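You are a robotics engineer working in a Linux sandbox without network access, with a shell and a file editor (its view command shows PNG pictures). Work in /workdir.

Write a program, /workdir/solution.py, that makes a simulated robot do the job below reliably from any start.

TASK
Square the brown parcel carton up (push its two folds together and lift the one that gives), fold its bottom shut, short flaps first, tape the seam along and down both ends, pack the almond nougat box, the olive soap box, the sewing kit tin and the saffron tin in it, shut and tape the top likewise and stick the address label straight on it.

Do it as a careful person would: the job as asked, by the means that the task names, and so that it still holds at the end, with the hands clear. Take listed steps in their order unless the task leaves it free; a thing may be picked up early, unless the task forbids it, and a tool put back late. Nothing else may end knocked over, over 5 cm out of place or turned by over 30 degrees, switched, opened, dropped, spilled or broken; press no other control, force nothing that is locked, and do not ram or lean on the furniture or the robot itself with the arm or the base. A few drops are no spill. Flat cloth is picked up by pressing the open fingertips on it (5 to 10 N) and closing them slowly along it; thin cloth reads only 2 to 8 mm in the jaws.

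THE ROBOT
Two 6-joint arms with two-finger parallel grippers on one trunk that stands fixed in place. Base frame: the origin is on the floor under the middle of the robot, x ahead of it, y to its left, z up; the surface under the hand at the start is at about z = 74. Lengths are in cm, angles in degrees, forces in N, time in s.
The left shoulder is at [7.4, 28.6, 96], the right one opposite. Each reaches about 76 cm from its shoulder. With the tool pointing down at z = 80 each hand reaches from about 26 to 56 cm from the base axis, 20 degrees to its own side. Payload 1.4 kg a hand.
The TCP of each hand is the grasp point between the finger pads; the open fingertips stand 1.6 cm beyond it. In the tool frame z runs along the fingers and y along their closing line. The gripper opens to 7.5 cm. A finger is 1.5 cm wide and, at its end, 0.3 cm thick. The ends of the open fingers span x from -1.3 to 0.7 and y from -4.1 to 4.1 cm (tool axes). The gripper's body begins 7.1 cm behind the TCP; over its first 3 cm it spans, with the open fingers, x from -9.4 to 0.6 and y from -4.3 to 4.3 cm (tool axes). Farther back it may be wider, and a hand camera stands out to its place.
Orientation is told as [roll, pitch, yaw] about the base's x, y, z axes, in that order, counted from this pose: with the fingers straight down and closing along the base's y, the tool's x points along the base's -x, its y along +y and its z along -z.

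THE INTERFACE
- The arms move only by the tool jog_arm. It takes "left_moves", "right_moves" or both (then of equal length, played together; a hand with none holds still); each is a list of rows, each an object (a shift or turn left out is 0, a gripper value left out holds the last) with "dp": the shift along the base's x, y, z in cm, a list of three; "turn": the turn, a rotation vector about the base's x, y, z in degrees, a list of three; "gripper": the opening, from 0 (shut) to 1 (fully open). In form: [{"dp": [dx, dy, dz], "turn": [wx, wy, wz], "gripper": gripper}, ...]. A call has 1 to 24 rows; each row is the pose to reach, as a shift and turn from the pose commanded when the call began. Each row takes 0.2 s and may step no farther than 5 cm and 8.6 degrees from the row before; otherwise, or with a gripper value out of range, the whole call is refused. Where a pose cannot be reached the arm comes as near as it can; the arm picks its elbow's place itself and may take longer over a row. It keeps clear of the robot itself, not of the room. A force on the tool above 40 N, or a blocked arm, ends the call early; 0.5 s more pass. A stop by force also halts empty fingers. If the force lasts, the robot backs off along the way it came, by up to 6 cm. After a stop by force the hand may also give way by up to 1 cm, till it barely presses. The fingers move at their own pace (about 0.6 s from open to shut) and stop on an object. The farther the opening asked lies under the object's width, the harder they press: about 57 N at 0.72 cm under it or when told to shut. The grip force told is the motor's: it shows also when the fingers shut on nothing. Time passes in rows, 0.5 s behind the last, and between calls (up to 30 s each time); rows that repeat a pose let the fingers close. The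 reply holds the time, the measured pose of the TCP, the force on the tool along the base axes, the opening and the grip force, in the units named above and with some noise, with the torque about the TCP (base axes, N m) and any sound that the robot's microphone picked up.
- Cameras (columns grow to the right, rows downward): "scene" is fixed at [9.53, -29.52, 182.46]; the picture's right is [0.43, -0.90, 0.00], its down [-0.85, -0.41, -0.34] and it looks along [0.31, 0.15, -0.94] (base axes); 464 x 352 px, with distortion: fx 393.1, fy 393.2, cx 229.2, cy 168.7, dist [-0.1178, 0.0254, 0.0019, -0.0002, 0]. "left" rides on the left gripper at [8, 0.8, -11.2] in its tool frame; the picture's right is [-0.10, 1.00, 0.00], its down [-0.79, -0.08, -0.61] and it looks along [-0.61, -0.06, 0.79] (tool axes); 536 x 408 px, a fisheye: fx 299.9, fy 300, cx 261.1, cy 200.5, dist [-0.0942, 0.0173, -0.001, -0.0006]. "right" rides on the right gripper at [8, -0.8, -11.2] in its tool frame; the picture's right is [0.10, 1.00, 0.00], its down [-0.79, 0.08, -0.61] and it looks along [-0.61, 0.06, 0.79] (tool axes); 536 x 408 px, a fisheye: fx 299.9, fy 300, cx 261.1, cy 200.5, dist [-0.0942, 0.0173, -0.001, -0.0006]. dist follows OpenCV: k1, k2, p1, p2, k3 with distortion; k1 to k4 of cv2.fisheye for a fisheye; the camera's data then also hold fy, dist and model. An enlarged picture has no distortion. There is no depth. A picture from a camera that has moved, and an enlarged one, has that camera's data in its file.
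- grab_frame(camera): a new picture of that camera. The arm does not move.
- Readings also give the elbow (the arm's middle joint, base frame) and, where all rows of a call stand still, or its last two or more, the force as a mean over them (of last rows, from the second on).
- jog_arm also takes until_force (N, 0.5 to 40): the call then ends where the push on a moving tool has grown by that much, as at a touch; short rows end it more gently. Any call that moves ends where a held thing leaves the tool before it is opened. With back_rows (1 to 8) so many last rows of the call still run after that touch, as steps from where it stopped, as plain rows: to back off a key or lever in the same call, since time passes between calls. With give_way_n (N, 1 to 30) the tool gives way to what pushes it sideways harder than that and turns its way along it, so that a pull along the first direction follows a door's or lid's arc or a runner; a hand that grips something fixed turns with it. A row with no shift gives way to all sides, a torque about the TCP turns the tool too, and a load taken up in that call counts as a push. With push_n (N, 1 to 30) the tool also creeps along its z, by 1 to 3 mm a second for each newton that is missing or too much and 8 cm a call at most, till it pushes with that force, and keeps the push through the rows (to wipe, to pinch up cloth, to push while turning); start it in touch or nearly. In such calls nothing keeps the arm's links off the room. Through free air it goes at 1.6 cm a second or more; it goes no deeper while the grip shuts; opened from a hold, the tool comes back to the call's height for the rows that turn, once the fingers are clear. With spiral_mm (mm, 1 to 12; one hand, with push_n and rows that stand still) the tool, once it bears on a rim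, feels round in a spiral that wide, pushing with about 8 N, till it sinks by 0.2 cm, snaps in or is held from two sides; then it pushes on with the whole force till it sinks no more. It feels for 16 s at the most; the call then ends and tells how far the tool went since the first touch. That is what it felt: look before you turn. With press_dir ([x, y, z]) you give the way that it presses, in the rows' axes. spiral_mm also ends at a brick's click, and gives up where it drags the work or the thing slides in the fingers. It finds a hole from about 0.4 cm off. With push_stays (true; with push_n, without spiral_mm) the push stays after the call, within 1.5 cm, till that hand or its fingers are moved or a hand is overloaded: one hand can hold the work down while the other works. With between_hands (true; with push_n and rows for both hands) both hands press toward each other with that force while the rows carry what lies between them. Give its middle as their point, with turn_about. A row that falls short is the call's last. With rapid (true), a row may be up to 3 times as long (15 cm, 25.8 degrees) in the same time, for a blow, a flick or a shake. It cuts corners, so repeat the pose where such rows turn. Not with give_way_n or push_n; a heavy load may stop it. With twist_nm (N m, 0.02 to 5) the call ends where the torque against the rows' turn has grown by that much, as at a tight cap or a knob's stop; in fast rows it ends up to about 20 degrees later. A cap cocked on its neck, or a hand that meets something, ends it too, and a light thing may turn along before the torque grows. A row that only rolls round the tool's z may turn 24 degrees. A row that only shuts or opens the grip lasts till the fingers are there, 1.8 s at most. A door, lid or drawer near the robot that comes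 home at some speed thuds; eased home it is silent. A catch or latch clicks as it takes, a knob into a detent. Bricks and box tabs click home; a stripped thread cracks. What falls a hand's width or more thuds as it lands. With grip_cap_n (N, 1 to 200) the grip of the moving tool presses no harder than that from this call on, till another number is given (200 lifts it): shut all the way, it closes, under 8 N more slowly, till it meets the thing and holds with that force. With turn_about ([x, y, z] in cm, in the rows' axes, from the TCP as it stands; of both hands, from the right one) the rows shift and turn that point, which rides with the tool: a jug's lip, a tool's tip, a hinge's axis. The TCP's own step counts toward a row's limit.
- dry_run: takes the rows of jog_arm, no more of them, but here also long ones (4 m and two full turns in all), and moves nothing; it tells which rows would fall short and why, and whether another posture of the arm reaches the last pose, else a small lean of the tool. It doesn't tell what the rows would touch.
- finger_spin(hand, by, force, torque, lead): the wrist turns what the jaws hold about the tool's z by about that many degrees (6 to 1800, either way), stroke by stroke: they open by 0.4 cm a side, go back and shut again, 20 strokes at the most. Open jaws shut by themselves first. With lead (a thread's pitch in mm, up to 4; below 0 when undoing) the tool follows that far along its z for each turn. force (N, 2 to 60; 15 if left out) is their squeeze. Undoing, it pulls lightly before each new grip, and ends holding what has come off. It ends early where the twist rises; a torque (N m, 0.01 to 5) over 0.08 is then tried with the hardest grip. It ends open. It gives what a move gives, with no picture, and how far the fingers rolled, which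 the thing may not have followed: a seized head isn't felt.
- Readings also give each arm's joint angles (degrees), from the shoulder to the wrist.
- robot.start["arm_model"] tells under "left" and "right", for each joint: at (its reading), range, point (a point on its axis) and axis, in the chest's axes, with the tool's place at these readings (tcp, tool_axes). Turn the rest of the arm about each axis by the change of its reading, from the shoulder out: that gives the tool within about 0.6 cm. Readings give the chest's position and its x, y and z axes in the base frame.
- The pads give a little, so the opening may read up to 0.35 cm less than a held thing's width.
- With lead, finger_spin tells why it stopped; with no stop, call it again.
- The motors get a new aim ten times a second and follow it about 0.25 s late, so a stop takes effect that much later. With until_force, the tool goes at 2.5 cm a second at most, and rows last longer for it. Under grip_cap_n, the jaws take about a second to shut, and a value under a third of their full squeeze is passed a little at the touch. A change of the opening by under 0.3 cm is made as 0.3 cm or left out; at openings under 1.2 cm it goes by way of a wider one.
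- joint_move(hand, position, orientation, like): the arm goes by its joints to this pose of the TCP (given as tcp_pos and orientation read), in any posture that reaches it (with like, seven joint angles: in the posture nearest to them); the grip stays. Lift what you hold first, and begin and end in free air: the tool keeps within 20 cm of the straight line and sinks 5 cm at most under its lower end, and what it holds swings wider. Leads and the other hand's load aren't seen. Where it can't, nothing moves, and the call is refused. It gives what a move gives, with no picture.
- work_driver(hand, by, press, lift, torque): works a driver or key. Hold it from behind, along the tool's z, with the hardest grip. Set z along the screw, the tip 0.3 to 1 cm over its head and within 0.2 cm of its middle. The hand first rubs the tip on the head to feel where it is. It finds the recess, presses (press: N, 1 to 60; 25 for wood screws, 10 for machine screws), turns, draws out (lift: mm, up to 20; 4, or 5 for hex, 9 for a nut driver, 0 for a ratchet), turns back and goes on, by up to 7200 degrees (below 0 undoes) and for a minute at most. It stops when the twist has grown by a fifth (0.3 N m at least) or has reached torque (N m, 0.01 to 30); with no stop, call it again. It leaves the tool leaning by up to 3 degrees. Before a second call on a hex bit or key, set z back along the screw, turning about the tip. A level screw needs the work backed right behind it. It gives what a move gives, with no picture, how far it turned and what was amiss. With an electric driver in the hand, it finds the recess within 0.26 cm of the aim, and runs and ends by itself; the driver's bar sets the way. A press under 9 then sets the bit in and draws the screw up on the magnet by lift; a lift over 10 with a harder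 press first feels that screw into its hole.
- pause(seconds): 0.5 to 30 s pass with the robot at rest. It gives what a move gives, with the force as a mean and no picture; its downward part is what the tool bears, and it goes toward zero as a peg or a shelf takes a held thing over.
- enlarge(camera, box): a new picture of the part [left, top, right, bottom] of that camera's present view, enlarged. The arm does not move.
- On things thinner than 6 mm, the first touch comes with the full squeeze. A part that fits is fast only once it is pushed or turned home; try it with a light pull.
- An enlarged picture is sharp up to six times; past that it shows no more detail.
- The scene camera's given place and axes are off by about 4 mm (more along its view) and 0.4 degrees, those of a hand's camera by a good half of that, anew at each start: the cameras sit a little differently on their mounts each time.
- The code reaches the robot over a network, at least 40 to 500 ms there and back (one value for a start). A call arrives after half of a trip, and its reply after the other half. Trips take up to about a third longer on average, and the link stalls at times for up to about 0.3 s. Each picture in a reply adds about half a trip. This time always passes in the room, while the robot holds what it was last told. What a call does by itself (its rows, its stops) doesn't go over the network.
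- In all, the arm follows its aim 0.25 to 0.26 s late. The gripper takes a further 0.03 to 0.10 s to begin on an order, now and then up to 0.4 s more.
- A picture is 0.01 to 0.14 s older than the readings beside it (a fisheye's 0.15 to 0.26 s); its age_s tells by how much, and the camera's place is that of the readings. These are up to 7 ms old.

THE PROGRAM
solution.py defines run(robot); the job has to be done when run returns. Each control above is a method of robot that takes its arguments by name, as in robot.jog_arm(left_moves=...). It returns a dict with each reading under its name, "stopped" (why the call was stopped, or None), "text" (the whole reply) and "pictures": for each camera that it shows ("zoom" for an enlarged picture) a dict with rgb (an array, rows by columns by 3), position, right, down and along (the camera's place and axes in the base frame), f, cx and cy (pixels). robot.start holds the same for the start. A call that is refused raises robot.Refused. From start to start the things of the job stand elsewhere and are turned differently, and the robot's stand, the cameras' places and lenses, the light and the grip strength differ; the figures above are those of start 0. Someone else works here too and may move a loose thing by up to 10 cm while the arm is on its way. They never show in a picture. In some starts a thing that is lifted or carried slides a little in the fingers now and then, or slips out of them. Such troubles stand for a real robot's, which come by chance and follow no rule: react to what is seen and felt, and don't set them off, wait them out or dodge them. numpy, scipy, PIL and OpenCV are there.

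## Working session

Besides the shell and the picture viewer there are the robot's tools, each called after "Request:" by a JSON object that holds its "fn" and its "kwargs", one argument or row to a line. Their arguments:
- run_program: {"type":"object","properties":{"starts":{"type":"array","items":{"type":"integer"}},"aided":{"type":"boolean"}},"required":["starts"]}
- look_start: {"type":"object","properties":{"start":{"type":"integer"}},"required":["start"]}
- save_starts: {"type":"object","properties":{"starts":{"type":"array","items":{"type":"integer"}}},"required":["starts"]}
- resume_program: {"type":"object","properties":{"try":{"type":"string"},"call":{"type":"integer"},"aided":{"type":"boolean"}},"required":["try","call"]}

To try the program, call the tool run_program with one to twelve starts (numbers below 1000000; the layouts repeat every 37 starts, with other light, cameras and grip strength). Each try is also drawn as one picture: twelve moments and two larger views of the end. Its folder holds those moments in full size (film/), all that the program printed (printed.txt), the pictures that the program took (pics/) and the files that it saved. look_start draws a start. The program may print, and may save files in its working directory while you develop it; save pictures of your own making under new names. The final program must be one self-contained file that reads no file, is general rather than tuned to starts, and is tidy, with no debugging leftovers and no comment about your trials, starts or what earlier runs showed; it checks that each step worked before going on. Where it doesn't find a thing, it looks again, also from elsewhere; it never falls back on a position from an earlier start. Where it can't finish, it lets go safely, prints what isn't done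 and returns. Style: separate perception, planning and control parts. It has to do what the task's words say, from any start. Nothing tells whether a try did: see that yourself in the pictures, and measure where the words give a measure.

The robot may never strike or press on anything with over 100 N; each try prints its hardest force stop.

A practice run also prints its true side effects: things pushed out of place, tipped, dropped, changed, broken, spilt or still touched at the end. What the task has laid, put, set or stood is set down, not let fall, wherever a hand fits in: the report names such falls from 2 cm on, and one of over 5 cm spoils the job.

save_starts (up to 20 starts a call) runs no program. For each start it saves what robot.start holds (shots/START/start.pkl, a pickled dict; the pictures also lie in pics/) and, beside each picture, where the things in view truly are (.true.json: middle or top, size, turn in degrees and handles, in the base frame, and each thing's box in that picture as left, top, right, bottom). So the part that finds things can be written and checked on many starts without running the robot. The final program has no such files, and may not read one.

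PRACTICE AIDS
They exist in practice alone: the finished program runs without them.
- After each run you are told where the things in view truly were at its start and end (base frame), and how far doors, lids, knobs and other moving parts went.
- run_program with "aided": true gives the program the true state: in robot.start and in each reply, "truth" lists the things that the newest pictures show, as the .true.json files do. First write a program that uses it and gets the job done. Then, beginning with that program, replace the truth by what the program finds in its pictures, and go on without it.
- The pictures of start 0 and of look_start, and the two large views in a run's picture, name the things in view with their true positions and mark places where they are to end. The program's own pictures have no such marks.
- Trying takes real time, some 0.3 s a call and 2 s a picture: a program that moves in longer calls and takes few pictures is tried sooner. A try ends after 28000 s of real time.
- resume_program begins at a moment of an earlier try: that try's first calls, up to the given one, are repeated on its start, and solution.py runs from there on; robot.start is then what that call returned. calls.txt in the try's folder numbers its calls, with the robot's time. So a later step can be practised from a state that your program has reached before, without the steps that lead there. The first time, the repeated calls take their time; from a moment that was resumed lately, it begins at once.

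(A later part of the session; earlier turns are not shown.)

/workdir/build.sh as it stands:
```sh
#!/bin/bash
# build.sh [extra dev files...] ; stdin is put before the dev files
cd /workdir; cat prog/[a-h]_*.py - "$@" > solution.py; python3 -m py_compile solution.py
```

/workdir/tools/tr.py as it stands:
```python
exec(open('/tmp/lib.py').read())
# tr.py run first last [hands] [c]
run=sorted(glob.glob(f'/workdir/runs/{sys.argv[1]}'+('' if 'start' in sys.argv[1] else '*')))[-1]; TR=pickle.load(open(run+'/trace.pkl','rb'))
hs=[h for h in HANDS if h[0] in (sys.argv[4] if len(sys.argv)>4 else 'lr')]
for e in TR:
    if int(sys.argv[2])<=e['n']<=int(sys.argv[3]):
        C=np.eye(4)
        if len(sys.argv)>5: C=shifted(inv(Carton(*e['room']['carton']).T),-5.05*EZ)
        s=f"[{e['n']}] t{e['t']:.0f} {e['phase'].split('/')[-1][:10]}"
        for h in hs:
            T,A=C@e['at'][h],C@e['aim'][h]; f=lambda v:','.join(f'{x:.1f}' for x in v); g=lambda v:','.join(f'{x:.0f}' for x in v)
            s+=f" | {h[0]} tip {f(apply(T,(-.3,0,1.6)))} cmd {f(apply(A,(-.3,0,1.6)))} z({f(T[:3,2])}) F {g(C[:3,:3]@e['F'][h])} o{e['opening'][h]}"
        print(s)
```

```bash
cd /workdir; sed -n 120,220p dev/log.py; python3 tools/tr.py 159_start28 219 243 l | cut -c1-200
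```

```text
            result = inner(self, *args, **k); return result
        finally:
            keep = [x for x in args if not isinstance(x, Camera)]
            a.record(method, args=keep, result=None if isinstance(result, Camera) else result, before=before, phase=phase())
            try: text = result if isinstance(result, str) else report(a, self, before, result, *keep)
            except Exception as e: text = 'report failed ' + repr(e)
            if text is not None: log(f'  [{a.n}]', method, text, *([f'cpu {dt:.0f}'] if (dt := _time.process_time() - t0) > 8 else []))
    outer.__name__ = method; setattr(Eyes, method, outer)
def rep_carton(a, e, before, result, *hands):
    new, old = a.room.carton, Carton(*before['room']['carton'])
    place, w, up, low, tilt, dz = true_carton(a.truth(), new)
    return f'{phase().split("/")[0]} {r1(new.place)} moved {r1((new.place - old.place)[:3])} err {r1((new.place - place)[:3])} corner {90 - new.skew:.0f}/{w} tilt {tilt} dz {dz} {up} {low if new.lower else ""}'
def rep_grip(a, e, before, g, *args):
    T = a.truth(); s = f'{r1(g[:3, 3])} {rotvec(g[:3, :3])[1]:.1f}'
    if 'red tape gun' not in T: return s
    tool = a.at('left'); G = true_gun(T, tool[:3, 1]); t = inv(G) @ tool
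    return s + f' true {r1(t[:3, 3])} {rotvec(t[:3, :3])[1]:.1f} roller err {r1(apply(tool @ inv(g), ROLLER) - apply(G, ROLLER))}'
def rep_roller(a, e, before, seen, grip, *args):
    T = a.truth(); tool = a.at('left'); C = inv(a.room.carton.T)[:3, :3]; read = apply(tool @ inv(grip), ROLLER)
    if 'red tape gun' not in T: return 'no truth ' + ('None' if seen is None else f'{r1(C @ (seen - read))}')
    true = apply(true_gun(T, tool[:3, 1]), ROLLER)
    return f'read err {r1(C @ (read - true))} seen err ' + ('None' if seen is None else f'{r1(C @ (seen - true))}') + f' true n {apply(inv(a.room.carton.T), true)[0]:.1f}'
def rep_packed(a, e, before, result, name):
    T, C = a.truth(), inv(a.room.carton.T)
    return f'{result} ' + str([(k.split()[1], r1(apply(C, T[k]['centre'])), T[k].get('tilt')) for k in GOODS if k in T and k not in a.room.things])
def rep_stuck(a, e, before, result, place):
    t = a.truth().get('address label'); C = a.room.carton
    return ('None' if result is None else f'{r1(apply(inv(C.T), result[:3, 3]))} {wrap(yaw_of(result[:3, 0]) - C.yaw, 90):.0f}') + ('' if not t else f" true {r1(apply(inv(C.T), t['centre']))} {wrap(t['yaw'] - C.yaw, 90):.0f} tilt {t['tilt']}")
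seen_rep = lambda name: lambda a, e, before, T, *args: (n := name or args[-1]).split()[min(1, n.count(' '))] + (' UNSEEN' if T is None else f' {r1(T[:2, 3])} {yaw_of(T[:3, 0]):.0f} ' + off_true(a, n, T))
watch('find', seen_rep(None)); watch('flat', seen_rep('flat')); watch('close_look', seen_rep(None))
watch('calibrate', lambda a, e, *x: f"{[r1(BIAS[h][:6]) for h in HANDS]} flat {off_true(a, 'flat', a.room.poses['flat'])} scene {r1(apply(e.mounts['scene'], (42, 0, 74)) - (42, 0, 74))} {CAL}"); watch('bounds', lambda a, e, *x: f'edge {a.room.near_edge:.1f} leaflet {r1(a.room.things["leaflet"][0][0][:2, 3])}')
watch('goods', lambda a, e, *x: f'clutter {len(a.room.things["clutter"])}')
watch('carton', rep_carton); watch('gun_grip', rep_grip); watch('sight_roller', rep_roller); watch('flat_stays', lambda a, e, b, r: str(r)); watch('packed', rep_packed); watch('stuck_label', rep_stuck)
watch('gun_hangs', lambda a, e, b, r, g: None if r else 'False')
for m in ('flaps_stay', 'shows', 'bottom_up', 'taped', 'astray'): watch(m, lambda a, e, before, result, *args: f'{args} {result}')
watch('seam_covered', lambda a, e, b, r, close: f'close={close} {r}')
if globals().get('BOTH'):
    _sc, _fs = Eyes.seam_covered, Eyes.flaps_stay
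    def seam_covered(self, close):
        r = _sc(self, close)
        if r and not close: _sc(self, True)
        return r
    def flaps_stay(self, sides, usual):
        r = _fs(self, sides, usual); keep = self.arms.room.carton
        self.carton(loose=sides, close=True); got = [int(self.room.carton.upper[s]) for s in sides]
        log('  close flaps', sides, got, min(got) > usual - 17); self.room.carton = keep
        return r
    Eyes.seam_covered, Eyes.flaps_stay = seam_covered, flaps_stay
watch('held_label', lambda a, e, before, M, near: 'None' if M is None else f'{r1((M @ near - near)[:3, 3])} {r1(rotvec(M[:3, :3]))}')

def run(robot):
    arms = Arms(robot, Room()); eyes = Eyes(arms); first, last = 0, globals().get('LAST', 99); snaps = {}
    R = globals().get('RESUME')
    if R:
        first, arms.n, arms.aim, arms.rests = R['step'], R['n'], R['aim'], R['rests']; set_room(arms.room, R['room']); eyes.__dict__.update(R['eyes']); BIAS.update(R['bias'])
    try:
        for i, (what, step) in list(enumerate(STEPS))[first:last + 1]:
            snaps[i] = dict(step=i, n=arms.n, aim=dict(arms.aim), rests=dict(arms.rests), room=room_state(arms.room), eyes={k: v for k, v in eyes.__dict__.items() if k in ('mounts', 'greys')}, bias=dict(BIAS))
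            pickle.dump(snaps, open('snaps.pkl', 'wb'))
            log(f'== {i} {what} [{arms.n}] t{arms.state["time_s"]:.0f}')
            step(arms, eyes); arms.dump()
        i += 1
        snaps[i] = dict(step=i, n=arms.n, aim=dict(arms.aim), rests=dict(arms.rests), room=room_state(arms.room), eyes={k: v for k, v in eyes.__dict__.items() if k in ('mounts', 'greys')}, bias=dict(BIAS))
        pickle.dump(snaps, open('snaps.pkl', 'wb'))
        log(f'== done [{arms.n}] t{arms.state["time_s"]:.0f}')
    except Exception as e:
        log('FAILED', arms.n, repr(e), ' < '.join(f'{f.name}:{f.lineno}' for f in traceback.extract_tb(e.__traceback__)[::-1])); print('FAILED', what, repr(e))
        if isinstance(e, (Failure, robot.Refused)) and globals().get('LETGO'): let_go(arms, eyes)
    arms.dump()
[219] t665 travel | l tip 36.5,13.6,82.3 cmd 36.0,13.5,82.3 z(0.0,-0.0,-1.0) F 1,-1,1 o4.4
[221] t669 pick | l tip 37.5,12.8,77.0 cmd 35.6,13.4,75.3 z(0.1,-0.0,-1.0) F -3,2,6 o4.37
[223] t672 pick | l tip 35.6,13.5,81.9 cmd 35.6,13.4,82.3 z(0.0,-0.0,-1.0) F -0,0,-1 o4.4
[224] t673 travel | l tip 35.9,13.3,82.1 cmd 36.0,13.1,82.3 z(0.0,-0.0,-1.0) F -2,1,-0 o4.4
[226] t677 pick | l tip 37.8,12.2,77.0 cmd 36.0,12.9,75.3 z(0.1,-0.0,-1.0) F -3,2,5 o4.37
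[228] t679 pick | l tip 35.9,13.2,82.0 cmd 36.0,12.9,82.3 z(-0.0,-0.0,-1.0) F 1,1,-0 o4.4
[229] t681 travel | l tip 36.5,12.8,82.4 cmd 36.5,12.6,82.3 z(0.0,-0.0,-1.0) F -2,0,0 o4.4
[231] t685 pick | l tip 38.3,11.9,77.2 cmd 36.6,12.6,75.3 z(0.1,-0.0,-1.0) F -4,2,7 o4.37
[233] t687 pick | l tip 36.3,12.7,81.9 cmd 36.6,12.6,82.3 z(-0.0,0.0,-1.0) F 1,-1,-1 o4.4
[234] t689 travel | l tip 36.9,12.5,82.3 cmd 37.1,12.3,82.3 z(0.0,-0.0,-1.0) F -3,1,0 o4.4
[236] t693 pick | l tip 38.7,11.6,77.1 cmd 37.0,12.2,75.3 z(0.1,-0.0,-1.0) F -3,2,6 o4.37
[238] t696 pick | l tip 36.8,12.3,81.9 cmd 37.0,12.2,82.3 z(-0.0,-0.0,-1.0) F 0,0,-2 o4.4
[239] t697 travel | l tip 37.1,11.9,82.3 cmd 37.2,11.8,82.3 z(0.0,-0.0,-1.0) F -1,1,0 o4.4
[241] t701 pick | l tip 38.9,11.1,77.2 cmd 37.3,11.7,75.3 z(0.1,-0.0,-1.0) F -1,1,7 o4.37
[243] t703 pick | l tip 37.0,11.9,81.7 cmd 37.3,11.7,82.3 z(-0.0,0.0,-1.0) F 0,1,-1 o4.4
```

```bash
cd /workdir; for f in free_place work_spot plan_gun_hold plan_gun_turn at_gun plan_end_holds; do sed -n "/^def $f(/,/^def \|^class /p" prog/d_strokes.py prog/d_plan.py | head -n -1; done; sed -n '/^class Workplace/,/^def /p' prog/d_strokes.py
```

```text
def free_place(room, carton, room_wanted):
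    """The place near this carton's that leaves it this much room on the table."""
    obstacles, balls = Obstacles(room.blocks(("table", "carton"))), outline(carton)

    def rating(shift):
        overhang = max(room.near_edge + 9 - carton.place[0] - shift[0], 0)
        return min(obstacles.gap(balls + vec(*shift, 0, 0)), room_wanted) - overhang - np.hypot(*shift) / 5

    return carton.place + vec(*max(itertools.product(range(-6, 7), repeat=2), key=rating), 0, 0)


# --------------------------------------------------------------------------------------
# Folding flaps
# --------------------------------------------------------------------------------------

def work_spot(room, lower):
    """Where the carton, with its lower flaps as given, has most room to be folded and taped."""
    spares = Workplace(room, lower).spares

    def cost(place):
        x, y, yaw, _ = place
        overhang = max(room.near_edge + 13 - x, 0)
        return overhang / 3 + abs(x - 42) / 8 + max(x - 44, 0) / 8 + abs(y - 2) / 20 + abs(yaw + 46) / 40

    score, best = -99.0, None
    for place in sorted(itertools.product(range(37, 50), range(-10, 13), range(-61, -30, 3), [90]), key=cost):
        rating = 1.5 - cost(place)
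        if rating <= score:
            break
        for spare in spares(place):
            rating = min(rating, min(spare, 3 * spare) - cost(place))
            if rating <= score:
                break
        if rating > score:
            score, best = rating, vec(*place)
    return best


def plan_gun_hold(room, along, turn=0.0, liked=0.0):
    """Poses above and at the handle of the lying gun, this far along it and leaning about as liked, and the opening."""
    obstacles = Obstacles(room.blocks(("gun", "table")))

    def poses(lean):
        return [at_gun(room.poses["gun"], along, lean, up, turn) for up in (7, 0)]

    options, ample = [(abs(lean - liked) / 25, lean) for lean in range(0, 33, 8)], 2.2 if room.gun_fell else 1.0
    lean, spare = best_of(Body("left", 5.5), options, lambda lean: [(T, obstacles) for T in poses(lean)], ample)
    return *poses(lean), 4.4 if room.gun_fell and spare < ample and lay_of(room.poses["gun"]) != "on edge" else 5.5


def plan_gun_turn(room):
    """None if the hand can take the gun as it has to; else a free place near by where it can take it either way round."""
    gun, obstacles = room.poses["gun"], Obstacles(room.blocks(("gun", "table")))
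    if reach("left", at_gun(gun, SWING_HOLD, 0, 0, working_turn(gun))) > 2:
        return None
    options = [(np.dot(apart(gun, T), (1, 0.1)) / 20, T)
               for T in free_gun_places(room, lay_of(gun), [yaw for yaw in range(-120, 121, 12) if abs(yaw) > 40])]
    place, spare = best_of(Body("left", 5.5), options, lambda T: [(at_gun(T, SWING_HOLD, 0, up, turn), obstacles)
                                                                  for up in (0, 7) for turn in (0, 180)], 2.0)
    if spare < 0:
        raise Failure("there is no room to turn the fallen tape gun")
    return place


TIPPED = pose((0, 4.2, 2.3), rot(EY, -17) @ rot(EX, -55))  # let go like this, the gun sinks onto its side plate


def at_gun(gun, along, lean, up=0.0, turn=0.0):
    """Command at the handle of the lying gun; never high, since a handle that overhangs the table may dip."""
    x, y, z = apply(gun, (along, HANDLE[1], 0))
    return at_handle(vec(x, y, np.clip(z, TABLE + 2.4, TABLE + 2.9) + up), yaw_of(gun[:3, 0]) + turn, lean)


def plan_end_holds(room, stations):
    """A function for both hands' commands that hold the carton by its ends at these (middle, carton) stations."""
    obstacles = [around(room, carton) for _, carton in stations]
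    axes = {hand: best_of(Body(hand, tips=False), tool_options(0, 10, MIRROR[hand] * 55), lambda R: [
        (end_hold(hand, R, middle, carton.yaw, 0, out), each)
        for (middle, carton), each in zip(stations, obstacles) for out in (0, 3)], 1.2)[0] for hand in HANDS}
    return lambda *station: {hand: end_hold(hand, axes[hand], *station) for hand in HANDS}


class Workplace:
    """Rates places at which the carton, with its lower flaps as given, could be folded and taped."""

    def __init__(self, room, lower):
        carton = Carton((0, 0, 0, 90), 55, lower)
        self.edges, self.faces, self.lower = outline(carton), Obstacles(carton.blocks()), lower
        self.edges[:, 2] = np.maximum(self.edges[:, 2], TABLE + 3)
        self.standing = Obstacles(room.blocks(("table", "carton", "flat")))
        self.fetching = Body("left", 5.5).at(at_gun(room.poses["gun"], SWING_HOLD, 5))[:-len(ELBOW_GUARD)]
        self.taping, self.arm = Obstacles(room.blocks(("carton", "flat", "gun"))), gun_arm(UPRIGHT_GRIP)

    def spares(self, place):
        """The room (cm) that is left in each of several respects."""
        ends = (BEFORE_FIRST, ON_FIRST, ABOVE_FIRST, OFF_TOP[-1], BEFORE_LAST, DOWN_LAST_WALL[-1], CUT[-1])
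        motion = level(*place[:2], 0, place[2])
        yield min(self.standing.gap(placed(motion, self.edges)), self.faces.gap(placed(inv(motion), self.fetching))) - 0.5
        carton = Carton(place, 90, self.lower)
        for station in ends:
            yield margin(self.arm, [(seam_station(carton, *station)[0] @ UPRIGHT_GRIP, self.taping)]) - 0.5
            yield reach("left", rolling(carton, UPRIGHT_GRIP, *station)) / 3
        if self.lower:
            yield 1 + min(reach("right", T) for T in stowing(carton, *SLOTS[SEWING])) / 4
        sweep, holding = gun_sweep(carton, UPRIGHT_GRIP, LAST_LEG[2:-1]), (edge_hold(carton, *hold) for hold in FLAT_HOLDS)
        yield max(min(arms_gap(sweep, Body("right").at(T)) - 0.6, reach("right", T) / 4 - 0.5) for T in holding)


def work_spot(room, lower):
```

```bash
cd /workdir; sed -n 252,335p prog/g_job.py; sed -n 501,618p prog/g_job.py
```

```text
def twist(arms, hand, side, last, deeper=0.0):
    """Pinch a flap and turn it to this angle. Returns whether the jaws shut on it, and whether they stayed so."""
    carton, torque = arms.room.carton, math.copysign(2.25 * (LONG + SHORT - SIDES[side][1]), last)
    grip = plan_twisting(arms.room, hand, side, last, arms.balls(other(hand)))
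    grip = (*grip[:2], grip[2] - deeper, grip[3])
    arms.travel({hand: twisting(carton, hand, side, grip, 0, off=6)}, grip={hand: 4.5})
    arms.move({hand: [twisting(carton, hand, side, grip, 0)]}, step=1.5)
    arms.grip(hand, 0, 200, hold=4)
    pinched = stayed = arms.holds(hand, CARD)
    if pinched:
        arms.move({hand: [twisting(carton, hand, side, grip, last * k / 5, torque) for k in range(1, 6)]}, step=1.2, turn=4.0, hold=8)
        stayed, carton.upper[side] = arms.holds(hand, CARD), max(round(SPRING_BACK * last), -5)
        arms.move({hand: [twisting(carton, hand, side, grip, carton.upper[side])]}, step=1.2, turn=4.0)
    arms.grip(hand, 2.5)
    arms.move({hand: [twisting(carton, hand, side, grip, carton.upper[side], off=6)]})
    return pinched, stayed


def twist_in(arms, eyes, hand, side, last):
    """Turn a flap in till its crease has given. Unlike a push, that neither shifts nor flattens the carton."""
    for deeper, neighbour in ((0, "far"), (1, "near"), (0, "far"), (1.5, None)):
        pinched, stayed = twist(arms, hand, side, last, deeper)
        if stayed:
            return
        arms.room.carton.upper[side] = 0
        eyes.carton(hand)
        if pinched and neighbour and side in SHORT_FLAPS:  # a long flap that leans inward bars the way
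            twist(arms, "right", neighbour, SPREAD)
            eyes.carton()
    raise Failure(f"the {side} flap slips from the fingers")


def start_short_flaps(arms, eyes):
    for side in ("right", "left"):
        twist_in(arms, eyes, "left", side, 45)
        eyes.carton()
    if arms.room.carton.lower:
        settle(arms, eyes, 1.5)
    folding = Folding(arms, SHORT_FLAPS, 140)
    folding.break_creases()
    return folding


def fold_bottom(arms, eyes):
    stand_at(arms, eyes, work_spot(arms.room, 0), 2.5)
    folding = start_short_flaps(arms, eyes)
    for attempt in range(3):
        folding.bend(20, 140)
        arms.wait(8)
        folding.let_go(SHORT_REST)
        if eyes.flaps_stay(("left", "right"), SHORT_REST):
            break
        folding = Folding(arms, SHORT_FLAPS, 140)
    else:
        raise Failure("the short flaps do not stay folded")
    for side in ("far", "near"):
        twist_in(arms, eyes, "right", side, TWISTED)
        eyes.carton()
    fold_long_flaps(arms, eyes)


def fold_top(arms, eyes):
    """The goods keep the left short flap from being folded over, so a finger holds it under the long ones."""
    room = arms.room
    eyes.carton()
    folding = start_short_flaps(arms, eyes)
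    folding.bend(20, 110)
    folding.bend(120, 140, ["right"])
    arms.wait(10)
    folding.let_go(SHORT_REST, ["right"])
    for side in ("far", "near"):
        arms.move({"left": [holding(room.carton, 7)]}, step=1.2, turn=4.0)
        eyes.carton("right")
        twist_in(arms, eyes, "right", side, TWISTED)
    free = shifted(holding(room.carton), 2 * EZ)
    arms.move({"left": [free, shifted(free, 4 * EZ + 3 * room.carton.outward("left"))]}, step=2)
    room.carton.upper["left"] = 90
    eyes.carton()
    fold_long_flaps(arms, eyes)


# --------------------------------------------------------------------------------------
class Taping:
    """Runs the gun in the left hand along the seam while the right hand holds the carton."""

    def __init__(self, arms, eyes, grip):
        self.arms, self.eyes, self.carton = arms, eyes, arms.room.carton
        self.grip, self.aside, self.stuck = grip, 0.0, False
        self.across, self.ahead = self.carton.T[:3, 0], -self.carton.T[:3, 1]

    def astray(self, station):
        """From where the roller should be to where it is, by the arm's readings."""
        return apply(self.arms.at("left") @ inv(self.grip), ROLLER) - apply(seam_station(self.carton, *station)[0], ROLLER)

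    def roll(self, stations, **options):
        way = [shifted(rolling(self.carton, self.grip, *station), self.aside * self.across) for station in stations]
        options = {"step": 1.0, "turn": 4.0, "hold": 0, **options}
        if "out of reach" in (self.arms.move({"left": way}, **options) or ""):
            self.arms.move({"left": way[1:] or way}, **options)
        return self.astray(stations[-1])

    def lay(self, stations, **options):
        """Roll on, steering back to the seam."""
        astray = self.roll(stations, **options)
        if np.linalg.norm(astray) > 3.5:
            raise Failure("the tape gun has left the seam")
        self.aside -= 0.7 * astray @ self.across
        return astray

    def line_up(self, station, bias=0.0):
        for attempt in range(3):
            beside = self.roll([station], step=1.5, hold=1) @ self.across - bias
            if abs(beside) < 0.25:
                break
            self.aside -= beside

    def sight(self, swing, height=None):
        """Learn from the scene camera how far the gun has swung across the seam."""
        seen, tool = self.eyes.sight_roller(self.grip, swing, height), self.arms.at("left")
        if seen is not None:
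            roller = apply(tool @ inv(self.grip), ROLLER)
            lever = np.cross(tool[:3, 1], roller - tool[:3, 3]) @ self.across
            self.grip = self.grip @ pose(R=rot(EY, -math.degrees((seen - roller) @ self.across / lever)))

    def feel(self, station, outward, give):
        """Learn the same from a face that the roller bears on. The arm gives way somewhat more than it reads."""
        error = np.clip(self.astray(station) @ outward + give, -1.5, 1.5)
        self.grip = inv(shifted(self.arms.at("left") @ inv(self.grip), -error * outward)) @ self.arms.at("left")

    def first_wall(self):
        self.roll([ABOVE_FIRST], step=2.0, hold=3)
        self.grip = self.eyes.gun_grip(self.grip, 0.5)
        self.sight(2.5)
        self.line_up(BEFORE_FIRST, 0.3)
        self.roll([ON_FIRST], hold=1)
        self.feel(ON_FIRST, -self.ahead, 0.7)
        self.lay(UP_FIRST_WALL[:1])

    def mount_top(self, farther):
        """Come over the corner and set the roller down just beyond it. Returns whether it stays on top."""
        way, (along, *rest) = UP_FIRST_WALL[1:], ONTO_TOP
        aim = along = along + farther
        for attempt in range(3):
            over = self.roll(way + [(aim, *rest, 0, 1.6)], hold=1) @ self.ahead
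            short = along - aim - over
            aim, way = aim + short, []
            if abs(short) < 0.4:
                break
        sunk = self.roll([(aim - short, *rest, 6)], hold=1)
        return sunk[2] > -1.8 and sunk @ self.ahead > over - 1.6

    def begin(self):
        self.roll([OVER_FIRST], step=2.5, hold=2)
        self.sight(5)
        for farther in (0, 0.7, 1.4):
            self.first_wall()
            if self.mount_top(farther):
                return
        raise Failure("the roller does not get onto the carton")

    def last_wall(self):
        self.feel(SECOND_HALF[-1], EZ, 0.35)
        leaving, before, pressing_on = plan_last_wall(self.arms.room, self.carton, self.grip)
        self.roll(leaving)
        self.line_up(before)
        self.lay(pressing_on)
        self.roll(CUT, step=2)

    def run(self):
        arms, carton = self.arms, self.carton
        arms.travel({"left": seam_station(carton, *OVER_FIRST)[0] @ self.grip})
        seam, edge = plan_taping(arms.room, carton.shut(), self.grip)
        arms.travel({"right": seam_hold(carton, *seam, 0, 8.5)}, grip={"right": 7.5})
        arms.move({"right": [seam_hold(carton, *seam, force, off) for force, off in ((0, 5), (8, 3.5), (12, 0))]}, step=1.2)
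        arms.room.carton = carton.shut()
        self.begin()
        self.lay([MIDWAY])
        self.feel(MIDWAY, EZ, 0.35)
        self.stuck = True
        arms.move({"right": [seam_hold(carton, *seam, 0, 0), seam_hold(carton, *seam, 0, 3)]}, step=2, hold=0)
        arms.move({"right": [edge_hold(carton, *edge, force, off) for force, off in ((0, 3), (0, 0), (12, 0))]}, step=2, grip={"right": 0})
        for station, drift in zip(SECOND_HALF, DRIFTS):
            self.sight(2.5, carton.T[2, 3] + TOP + ROLLER_RADIUS)
            self.aside += drift
            self.lay([station])
        self.last_wall()

    def withdraw(self):
        """Raise the roller from wherever it is, bring the gun back over the carton and take the right hand away."""
        arms = self.arms
        gun = inv(self.carton.T) @ arms.at("left") @ inv(self.grip)
        (_, y, z), tilt = apply(gun, ROLLER), math.degrees(math.asin(gun[1, 0]))
        if z < TOP + 6:
            self.roll([(-y, 0, ON_TOP, share * tilt, 0, height) for share, height in ((0.7, max(z - TOP, 0) + 1), (0.3, 8))], step=2)
        self.roll([WITHDRAWN if self.stuck else OVER_FIRST], step=3)
        arms.move({"right": [shifted(arms.at("right"), up * EZ) for up in (0.5, 4.5 if self.stuck else 9)]})
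        if not self.stuck:
            arms.room.carton = self.carton
        arms.park("right")
```

```bash
cd /workdir; rm -rf prog_160; cp -r prog prog_160; echo "LETGO=True" | ./build.sh dev/log.py; wc -l solution.py; grep -c RESUME solution.py
```

```text
3216 solution.py
1
```

Request:
{"fn": "run_program", "kwargs": {
  "starts": [242,256,225,235,250,232,223,230,234,238,249,255],
  "aided": false
}}

```text
start 242: the program ran to its end; ended at 1423 s after 463 calls; force stops 0; side effects: none; picture: runs/160_start242/film.png
truly, at the start (base frame, cm): almond nougat box middle [34.0, -38.1, 75.3], turned 50.0 degrees; brown parcel carton inside top [33.5, 9.6, 82.8], turned -89.0 degrees; olive soap box middle [33.3, -24.1, 75.7], turned -172.0 degrees; sewing kit tin middle [48.2, -27.7, 75.2], turned -80.0 degrees; saffron tin middle [54.5, -39.3, 75.2], turned -69.0 degrees; address label middle [53.7, 47.0, 81.5], turned -74.0 degrees; brown parcel carton back wall middle [38.3, -7.3, 75.2], turned to 178.0 degrees (shut 90.0, open 0.0); brown parcel carton back bottom flap middle [28.9, -7.4, 75.2], turned to 0.0 degrees (shut 90.0, open 0.0); brown parcel carton left bottom flap middle [29.0, 13.1, 74.9], turned to 0.0 degrees (shut 90.0, open 0.0); brown parcel carton front bottom flap middle [28.6, 9.6, 74.2], turned to 0.0 degrees (shut 90.0, open 0.0); brown parcel carton back top flap middle [47.6, -7.1, 75.2], turned to 0.0 degrees (shut 90.0, open 0.0); brown parcel carton left wall middle [37.9, 13.2, 74.9], turned to 2.0 degrees (shut 90.0, open 0.0); brown parcel carton left top flap middle [46.9, 13.4, 74.9], turned to 0.0 degrees (shut 90.0, open 0.0); brown parcel carton front top flap middle [47.4, 9.8, 74.2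], turned to 0.0 degrees (shut 90.0, open 0.0); softener insert middle [37.5, -48.6, 75.9], turned -87.0 degrees; liquid detergent gate middle [50.0, -49.0, 76.8], turned -85.0 degrees
truly, at the end (base frame, cm): brown parcel carton middle [49.3, 8.2, 79.2], turned -86.0 degrees; address label middle [36.4, 7.1, 84.5], turned -177.0 degrees; brown parcel carton left top flap middle [40.2, 15.3, 83.9], turned to 89.9 degrees (shut 90.0, open 0.0); brown parcel carton left wall middle [39.8, 19.6, 79.2], turned to 88.4 degrees (shut 90.0, open 0.0); brown parcel carton back top flap middle [36.3, 6.9, 84.3], turned to 90.2 degrees (shut 90.0, open 0.0); drawer front panel middle [33.3, -65.0, 77.6], turned -90.0 degrees; softener insert middle [37.5, -48.6, 75.9], turned -87.0 degrees; brown parcel carton back wall middle [31.9, 6.7, 79.2], turned to 91.6 degrees (shut 90.0, open 0.0); red tape gun middle [42.5, 31.2, 76.9], turned 6.0 degrees; brown parcel carton front top flap middle [44.9, 7.9, 84.3], turned to 90.2 degrees (shut 90.0, open 0.0); brown parcel carton right top flap middle [41.0, -0.5, 82.9], turned to 103.5 degrees (shut 90.0, open 0.0); liquid detergent gate middle [50.0, -49.0, 76.8], turned -85.0 degrees
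truly, parts that move: brown parcel carton back wall turns from 90 (shut) to 0 (open) degrees: 178 at the start, 45 to 178 on the way, 91.6 at the end; brown parcel carton back bottom flap turns from 90 (shut) to 0 (open) degrees: 0 at the start, -4 to 90.5 on the way, 90 at the end; brown parcel carton left bottom flap turns from 90 (shut) to 0 (open) degrees: 0 at the start, -0.3 to 147.6 on the way, 89.7 at the end; brown parcel carton front bottom flap turns from 90 (shut) to 0 (open) degrees: 0 at the start, -0.8 to 90.3 on the way, 90 at the end; brown parcel carton back top flap turns from 90 (shut) to 0 (open) degrees: 0 at the start, -0.3 to 90.3 on the way, 90.2 at the end; brown parcel carton left wall turns from 90 (shut) to 0 (open) degrees: 2 at the start, 2 to 135 on the way, 88.4 at the end; brown parcel carton left top flap turns from 90 (shut) to 0 (open) degrees: 0 at the start, -0.1 to 112.6 on the way, 89.9 at the end; brown parcel carton front top flap turns from 90 (shut) to 0 (open) degrees: 0 at the start, -2.5 to 90.3 on the way, 90.2 at the end

start 256: the program ran to its end; ended at 1507 s after 458 calls; force stops 0; side effects: none; picture: runs/160_start256/film.png
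truly, at the start (base frame, cm): almond nougat box middle [33.0, -43.0, 75.3], turned 94.0 degrees; brown parcel carton inside top [29.6, 6.7, 82.8], turned -91.0 degrees; olive soap box middle [33.9, -34.8, 75.7], turned -86.0 degrees; sewing kit tin middle [50.4, -30.2, 75.2], turned 29.0 degrees; saffron tin middle [53.7, -42.6, 75.2], turned 173.0 degrees; address label middle [34.6, 41.6, 81.5], turned -73.0 degrees; brown parcel carton left wall middle [34.1, 10.2, 74.9], turned to 2.0 degrees (shut 90.0, open 0.0); brown parcel carton left bottom flap middle [25.1, 10.3, 74.9], turned to 0.0 degrees (shut 90.0, open 0.0); brown parcel carton front bottom flap middle [24.7, 6.8, 74.2], turned to 0.0 degrees (shut 90.0, open 0.0); brown parcel carton left top flap middle [43.1, 10.0, 74.9], turned to 0.0 degrees (shut 90.0, open 0.0); brown parcel carton front top flap middle [43.4, 6.5, 74.2], turned to 0.0 degrees (shut 90.0, open 0.0); brown parcel carton right bottom flap middle [24.7, -13.7, 74.5], turned to -0.0 degrees (shut 90.0, open 0.0); brown parcel carton back wall middle [33.7, -10.3, 75.2], turned to 178.0 degrees (shut 90.0, open 0.0); brown parcel carton back bottom flap middle [24.4, -10.2, 75.2], turned to 0.0 degrees (shut 90.0, open 0.0); brown parcel carton back top flap middle [43.1, -10.5, 75.2], turned to 0.0 degrees (shut 90.0, open 0.0); red tape gun middle [37.7, 27.0, 76.9], turned -1.0 degrees
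truly, at the end (base frame, cm): brown parcel carton middle [48.9, 4.0, 79.2], turned -91.0 degrees; address label middle [36.3, 3.7, 84.5], turned 178.0 degrees; label feeder middle [37.1, 42.4, 77.7], turned -74.0 degrees; softener insert middle [32.5, -53.6, 75.9], turned -87.0 degrees; red tape gun middle [38.4, 26.8, 76.9], turned -2.0 degrees; brown parcel carton left top flap middle [40.4, 11.7, 83.9], turned to 89.8 degrees (shut 90.0, open 0.0); drawer front panel middle [28.3, -70.0, 77.6], turned -90.0 degrees; brown parcel carton left wall middle [40.4, 16.0, 79.2], turned to 88.3 degrees (shut 90.0, open 0.0); brown parcel carton back top flap middle [35.8, 3.7, 84.3], turned to 90.1 degrees (shut 90.0, open 0.0); liquid detergent gate middle [45.0, -54.0, 76.8], turned -85.0 degrees; brown parcel carton back wall middle [31.5, 3.7, 79.2], turned to 91.7 degrees (shut 90.0, open 0.0); brown parcel carton front top flap middle [44.6, 4.0, 84.3], turned to 89.7 degrees (shut 90.0, open 0.0)
truly, parts that move: brown parcel carton left wall turns from 90 (shut) to 0 (open) degrees: 2 at the start, 2 to 135 on the way, 88.3 at the end; brown parcel carton left bottom flap turns from 90 (shut) to 0 (open) degrees: 0 at the start, -0.1 to 151.8 on the way, 89.7 at the end; brown parcel carton front bottom flap turns from 90 (shut) to 0 (open) degrees: 0 at the start, -1.5 to 90.3 on the way, 90 at the end; brown parcel carton left top flap turns from 90 (shut) to 0 (open) degrees: 0 at the start, 0 to 111.9 on the way, 89.8 at the end; brown parcel carton front top flap turns from 90 (shut) to 0 (open) degrees: 0 at the start, -3 to 90.3 on the way, 89.7 at the end; brown parcel carton right bottom flap turns from 90 (shut) to 0 (open) degrees: -0 at the start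, -0.6 to 164.1 on the way, 89.7 at the end; brown parcel carton back wall turns from 90 (shut) to 0 (open) degrees: 178 at the start, 45 to 178 on the way, 91.7 at the end; brown parcel carton back bottom flap turns from 90 (shut) to 0 (open) degrees: 0 at the start, -2.8 to 90.5 on the way, 90 at the end

start 225: the program ran to its end; ended at 1421 s after 505 calls; force stops 0; side effects: none; picture: runs/160_start225/film.png
truly, at the start (base frame, cm): brown parcel carton middle [45.7, 9.6, 74.2], turned -66.0 degrees; almond nougat box middle [51.0, -40.5, 75.3], turned 83.0 degrees; brown parcel carton inside top [41.6, 7.8, 82.8], turned -66.0 degrees; olive soap box middle [46.9, -28.2, 75.7], turned -90.0 degrees; sewing kit tin middle [58.7, -26.1, 75.2], turned -62.0 degrees; saffron tin middle [69.7, -39.7, 75.2], turned 122.0 degrees; address label middle [57.9, 49.3, 81.5], turned -112.0 degrees; softener insert middle [47.5, -48.6, 75.9], turned -87.0 degrees; drawer front panel middle [43.3, -65.0, 77.6], turned -90.0 degrees; label feeder middle [60.3, 48.3, 77.7], turned -112.0 degrees; red tape gun middle [58.9, 31.2, 76.9], turned -3.0 degrees; liquid detergent gate middle [60.0, -49.0, 76.8], turned -85.0 degrees; brown parcel carton left wall middle [44.3, 12.8, 74.9], turned to 2.0 degrees (shut 90.0, open 0.0); brown parcel carton left bottom flap middle [36.1, 9.2, 74.9], turned to 0.0 degrees (shut 90.0, open 0.0); brown parcel carton left top flap middle [52.5, 16.5, 74.9], turned to 0.0 degrees (shut 90.0, open 0.0)
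truly, at the end (base frame, cm): brown parcel carton middle [53.3, 3.1, 79.2], turned -87.0 degrees; address label middle [39.6, 1.7, 84.5], turned -179.0 degrees; brown parcel carton left top flap middle [44.3, 10.2, 83.9], turned to 89.9 degrees (shut 90.0, open 0.0); brown parcel carton left wall middle [44.0, 14.5, 79.2], turned to 88.3 degrees (shut 90.0, open 0.0); brown parcel carton back top flap middle [40.3, 1.9, 84.3], turned to 90.2 degrees (shut 90.0, open 0.0); brown parcel carton back wall middle [36.0, 1.6, 79.2], turned to 91.7 degrees (shut 90.0, open 0.0); drawer front panel middle [43.3, -65.0, 77.6], turned -90.0 degrees; softener insert middle [47.5, -48.6, 75.9], turned -87.0 degrees; brown parcel carton front top flap middle [49.0, 2.9, 84.3], turned to 90.2 degrees (shut 90.0, open 0.0)
truly, parts that move: brown parcel carton left wall turns from 90 (shut) to 0 (open) degrees: 2 at the start, 2 to 135 on the way, 88.3 at the end; brown parcel carton left bottom flap turns from 90 (shut) to 0 (open) degrees: 0 at the start, -0.6 to 155.9 on the way, 89.7 at the end; brown parcel carton left top flap turns from 90 (shut) to 0 (open) degrees: 0 at the start, -0.2 to 112.6 on the way, 89.9 at the end; brown parcel carton front bottom flap turns from 90 (shut) to 0 (open) degrees: 0 at the start, 0 to 90.4 on the way, 90 at the end; brown parcel carton back bottom flap turns from 90 (shut) to 0 (open) degrees: 0 at the start, -7 to 90.5 on the way, 90 at the end; brown parcel carton right bottom flap turns from 90 (shut) to 0 (open) degrees: -0 at the start, -0.1 to 161.2 on the way, 89.7 at the end; brown parcel carton back wall turns from 90 (shut) to 0 (open) degrees: 178 at the start, 45 to 178 on the way, 91.7 at the end; brown parcel carton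 front top flap turns from 90 (shut) to 0 (open) degrees: 0 at the start, -7.9 to 90.3 on the way, 90.2 at the end

start 235: the program ran to its end; ended at 1547 s after 490 calls; force stops 1, the hardest at 40 N; side effects: none; picture: runs/160_start235/film.png
truly, at the start (base frame, cm): almond nougat box middle [29.9, -38.5, 75.3], turned -138.0 degrees; brown parcel carton inside top [35.6, 9.3, 82.8], turned -85.0 degrees; olive soap box middle [37.1, -25.4, 75.7], turned 147.0 degrees; sewing kit tin middle [53.5, -26.6, 75.2], turned -110.0 degrees; saffron tin middle [42.5, -37.1, 75.2], turned -127.0 degrees; address label middle [41.8, 48.1, 81.5], turned -89.0 degrees; brown parcel carton back bottom flap middle [32.3, -8.1, 75.2], turned to 0.0 degrees (shut 90.0, open 0.0); brown parcel carton left bottom flap middle [30.8, 12.3, 74.9], turned to 0.0 degrees (shut 90.0, open 0.0); brown parcel carton back wall middle [41.6, -7.2, 75.2], turned to 178.0 degrees (shut 90.0, open 0.0); brown parcel carton front bottom flap middle [30.7, 8.8, 74.2], turned to 0.0 degrees (shut 90.0, open 0.0); brown parcel carton left wall middle [39.7, 13.2, 74.9], turned to 2.0 degrees (shut 90.0, open 0.0); brown parcel carton back top flap middle [50.9, -6.4, 75.2], turned to 0.0 degrees (shut 90.0, open 0.0); brown parcel carton left top flap middle [48.7, 14.0, 74.9], turned to 0.0 degrees (shut 90.0, open 0.0); red tape gun middle [40.9, 30.9, 76.9], turned -4.0 degrees; brown parcel carton front top flap middle [49.4, 10.5, 74.2], turned to 0.0 degrees (shut 90.0, open 0.0); softener insert middle [37.5, -48.6, 75.9], turned -87.0 degrees
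truly, at the end (base frame, cm): brown parcel carton middle [47.8, 5.6, 79.2], turned -86.0 degrees; address label middle [34.8, 3.4, 84.5], turned 178.0 degrees; brown parcel carton left top flap middle [38.8, 12.6, 83.9], turned to 89.9 degrees (shut 90.0, open 0.0); brown parcel carton left wall middle [38.4, 16.9, 79.2], turned to 87.8 degrees (shut 90.0, open 0.0); brown parcel carton back top flap middle [34.9, 4.2, 84.3], turned to 90.2 degrees (shut 90.0, open 0.0); drawer front panel middle [33.3, -65.0, 77.6], turned -90.0 degrees; softener insert middle [37.5, -48.6, 75.9], turned -87.0 degrees; red tape gun middle [40.9, 30.6, 76.9], turned -5.0 degrees; brown parcel carton front top flap middle [43.5, 5.4, 84.3], turned to 90.2 degrees (shut 90.0, open 0.0); brown parcel carton back wall middle [30.5, 3.9, 79.2], turned to 92.2 degrees (shut 90.0, open 0.0); label feeder middle [44.4, 48.2, 77.7], turned -89.0 degrees; liquid detergent gate middle [50.0, -49.0, 76.8], turned -85.0 degrees; brown parcel carton right top flap middle [39.5, -3.2, 83.1], turned to 100.2 degrees (shut 90.0, open 0.0)
truly, parts that move: brown parcel carton back bottom flap turns from 90 (shut) to 0 (open) degrees: 0 at the start, -2.4 to 90.4 on the way, 90 at the end; brown parcel carton left bottom flap turns from 90 (shut) to 0 (open) degrees: 0 at the start, -0.3 to 152.4 on the way, 89.7 at the end; brown parcel carton back wall turns from 90 (shut) to 0 (open) degrees: 178 at the start, 45 to 178 on the way, 92.2 at the end; brown parcel carton front bottom flap turns from 90 (shut) to 0 (open) degrees: 0 at the start, -0.4 to 90.3 on the way, 90 at the end; brown parcel carton left wall turns from 90 (shut) to 0 (open) degrees: 2 at the start, 2 to 135 on the way, 87.8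 at the end; brown parcel carton back top flap turns from 90 (shut) to 0 (open) degrees: 0 at the start, -0.9 to 90.3 on the way, 90.2 at the end; brown parcel carton left top flap turns from 90 (shut) to 0 (open) degrees: 0 at the start, -0.1 to 111.4 on the way, 89.9 at the end; brown parcel carton front top flap turns from 90 (shut) to 0 (open) degrees: 0 at the start, -2.4 to 90.3 on the way, 90.2 at the end

start 250: the program ran to its end; ended at 1360 s after 476 calls; force stops 0; side effects: none; picture: runs/160_start250/film.png
truly, at the start (base frame, cm): brown parcel carton middle [46.0, 2.9, 74.2], turned -87.0 degrees; almond nougat box middle [48.8, -41.1, 75.3], turned 76.0 degrees; brown parcel carton inside top [41.5, 2.6, 82.8], turned -87.0 degrees; olive soap box middle [38.5, -30.3, 75.7], turned -84.0 degrees; sewing kit tin middle [56.1, -31.6, 75.2], turned -85.0 degrees; saffron tin middle [64.6, -41.2, 75.2], turned 179.0 degrees; address label middle [56.8, 42.1, 81.5], turned -70.0 degrees; softener insert middle [47.5, -53.6, 75.9], turned -87.0 degrees; drawer front panel middle [43.3, -70.0, 77.6], turned -90.0 degrees; label feeder middle [59.3, 43.0, 77.7], turned -70.0 degrees; red tape gun middle [53.8, 27.1, 76.9], turned 1.0 degrees; liquid detergent gate middle [60.0, -54.0, 76.8], turned -85.0 degrees
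truly, at the end (base frame, cm): brown parcel carton middle [52.2, 4.6, 79.2], turned -90.0 degrees; address label middle [38.6, 4.2, 84.5], turned 179.0 degrees; brown parcel carton left top flap middle [43.6, 12.1, 83.9], turned to 89.9 degrees (shut 90.0, open 0.0); brown parcel carton left wall middle [43.5, 16.4, 79.2], turned to 87.9 degrees (shut 90.0, open 0.0); brown parcel carton back top flap middle [39.2, 3.9, 84.3], turned to 90.2 degrees (shut 90.0, open 0.0); brown parcel carton back wall middle [34.9, 3.9, 79.2], turned to 92.1 degrees (shut 90.0, open 0.0); brown parcel carton front top flap middle [47.9, 4.5, 84.3], turned to 90.2 degrees (shut 90.0, open 0.0); softener insert middle [47.5, -53.6, 75.9], turned -87.0 degrees; drawer front panel middle [43.3, -70.0, 77.6], turned -90.0 degrees
truly, parts that move: brown parcel carton left bottom flap turns from 90 (shut) to 0 (open) degrees: 0 at the start, -0.2 to 153.7 on the way, 89.7 at the end; brown parcel carton left wall turns from 90 (shut) to 0 (open) degrees: 2 at the start, 2 to 135 on the way, 87.9 at the end; brown parcel carton front bottom flap turns from 90 (shut) to 0 (open) degrees: 0 at the start, -0.9 to 90.3 on the way, 90 at the end; brown parcel carton left top flap turns from 90 (shut) to 0 (open) degrees: 0 at the start, -0.1 to 118 on the way, 89.9 at the end; brown parcel carton front top flap turns from 90 (shut) to 0 (open) degrees: 0 at the start, -2.5 to 90.3 on the way, 90.2 at the end; brown parcel carton back bottom flap turns from 90 (shut) to 0 (open) degrees: 0 at the start, -2.5 to 90.5 on the way, 90 at the end; brown parcel carton back wall turns from 90 (shut) to 0 (open) degrees: 178 at the start, 45 to 178 on the way, 92.1 at the end; brown parcel carton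 back top flap turns from 90 (shut) to 0 (open) degrees: 0 at the start, -1 to 90.3 on the way, 90.2 at the end

start 232: the program ran to its end; ended at 1605 s after 548 calls; force stops 0; side effects: none; picture: runs/160_start232/film.png
truly, at the start (base frame, cm): almond nougat box middle [34.5, -34.9, 75.3], turned -104.0 degrees; brown parcel carton inside top [45.1, 9.9, 82.8], turned -90.0 degrees; olive soap box middle [30.1, -21.5, 75.7], turned -97.0 degrees; sewing kit tin middle [45.3, -25.1, 75.2], turned -86.0 degrees; saffron tin middle [55.6, -36.8, 75.2], turned -65.0 degrees; address label middle [42.2, 49.2, 81.5], turned -95.0 degrees; label feeder middle [44.8, 49.0, 77.7], turned -95.0 degrees; softener insert middle [37.5, -48.6, 75.9], turned -87.0 degrees; drawer front panel middle [33.3, -65.0, 77.6], turned -90.0 degrees; red tape gun middle [41.8, 32.2, 76.9], turned 0.0 degrees; liquid detergent gate middle [50.0, -49.0, 76.8], turned -85.0 degrees; soap drawer body middle [49.6, -65.0, 76.4], turned -90.0 degrees; brown parcel carton left bottom flap middle [40.5, 13.4, 74.9], turned to 0.0 degrees (shut 90.0, open 0.0); bleach insert middle [36.5, -80.9, 75.9], turned -94.0 degrees
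truly, at the end (base frame, cm): brown parcel carton middle [50.1, 4.9, 79.2], turned -92.0 degrees; address label middle [39.1, 4.8, 84.5], turned 171.0 degrees; brown parcel carton left top flap middle [41.8, 12.8, 83.9], turned to 89.9 degrees (shut 90.0, open 0.0); brown parcel carton left wall middle [41.8, 17.1, 79.2], turned to 88.0 degrees (shut 90.0, open 0.0); brown parcel carton back top flap middle [37.0, 4.8, 84.3], turned to 90.2 degrees (shut 90.0, open 0.0); red tape gun middle [41.8, 32.4, 76.9], turned -1.0 degrees; brown parcel carton back wall middle [32.7, 5.0, 79.2], turned to 92.0 degrees (shut 90.0, open 0.0); brown parcel carton front top flap middle [45.8, 5.1, 84.3], turned to 90.2 degrees (shut 90.0, open 0.0); label feeder middle [44.8, 49.0, 77.7], turned -95.0 degrees; brown parcel carton back bottom flap middle [37.0, 4.8, 74.2], turned to 90.0 degrees (shut 90.0, open 0.0); brown parcel carton right top flap middle [41.0, -3.0, 83.0], turned to 101.9 degrees (shut 90.0, open 0.0)
truly, parts that move: brown parcel carton left bottom flap turns from 90 (shut) to 0 (open) degrees: 0 at the start, 0 to 149.3 on the way, 89.7 at the end; brown parcel carton front bottom flap turns from 90 (shut) to 0 (open) degrees: 0 at the start, -0.3 to 90.3 on the way, 90 at the end; brown parcel carton left wall turns from 90 (shut) to 0 (open) degrees: 2 at the start, 2 to 135 on the way, 88 at the end; brown parcel carton back bottom flap turns from 90 (shut) to 0 (open) degrees: 0 at the start, -2.1 to 90.3 on the way, 90 at the end; brown parcel carton right bottom flap turns from 90 (shut) to 0 (open) degrees: -0 at the start, -0.2 to 164.4 on the way, 89.7 at the end; brown parcel carton back wall turns from 90 (shut) to 0 (open) degrees: 178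 at the start, 45 to 178 on the way, 92 at the end; brown parcel carton right wall turns from 90 (shut) to 0 (open) degrees: 2 at the start, 2 to 135 on the way, 88 at the end; brown parcel carton back top flap turns from 90 (shut) to 0 (open) degrees: 0 at the start, -0.8 to 90.3 on the way, 90.2 at the end

start 223: the program ran to its end; ended at 1289 s after 446 calls; force stops 0; side effects: none; picture: runs/160_start223/film.png
truly, at the start (base frame, cm): almond nougat box middle [44.2, -50.7, 75.3], turned -75.0 degrees; brown parcel carton inside top [34.4, -1.3, 82.8], turned -87.0 degrees; olive soap box middle [39.4, -35.0, 75.7], turned -173.0 degrees; sewing kit tin middle [58.8, -41.1, 75.2], turned -42.0 degrees; saffron tin middle [58.4, -27.3, 75.2], turned -28.0 degrees; address label middle [58.0, 37.4, 81.5], turned -93.0 degrees; brown parcel carton left bottom flap middle [29.7, 2.0, 74.9], turned to 0.0 degrees (shut 90.0, open 0.0); brown parcel carton front bottom flap middle [29.5, -1.5, 74.2], turned to 0.0 degrees (shut 90.0, open 0.0); softener insert middle [42.5, -58.6, 75.9], turned -87.0 degrees; brown parcel carton left wall middle [38.7, 2.4, 74.9], turned to 2.0 degrees (shut 90.0, open 0.0); drawer front panel middle [38.3, -75.0, 77.6], turned -90.0 degrees; brown parcel carton left top flap middle [47.7, 2.8, 74.9], turned to 0.0 degrees (shut 90.0, open 0.0); brown parcel carton front top flap middle [48.2, -0.6, 74.2], turned to 0.0 degrees (shut 90.0, open 0.0); brown parcel carton back bottom flap middle [30.3, -18.5, 75.2], turned to 0.0 degrees (shut 90.0, open 0.0); liquid detergent gate middle [55.0, -59.0, 76.8], turned -85.0 degrees; brown parcel carton back wall middle [39.7, -18.1, 75.2], turned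 to 178.0 degrees (shut 90.0, open 0.0)
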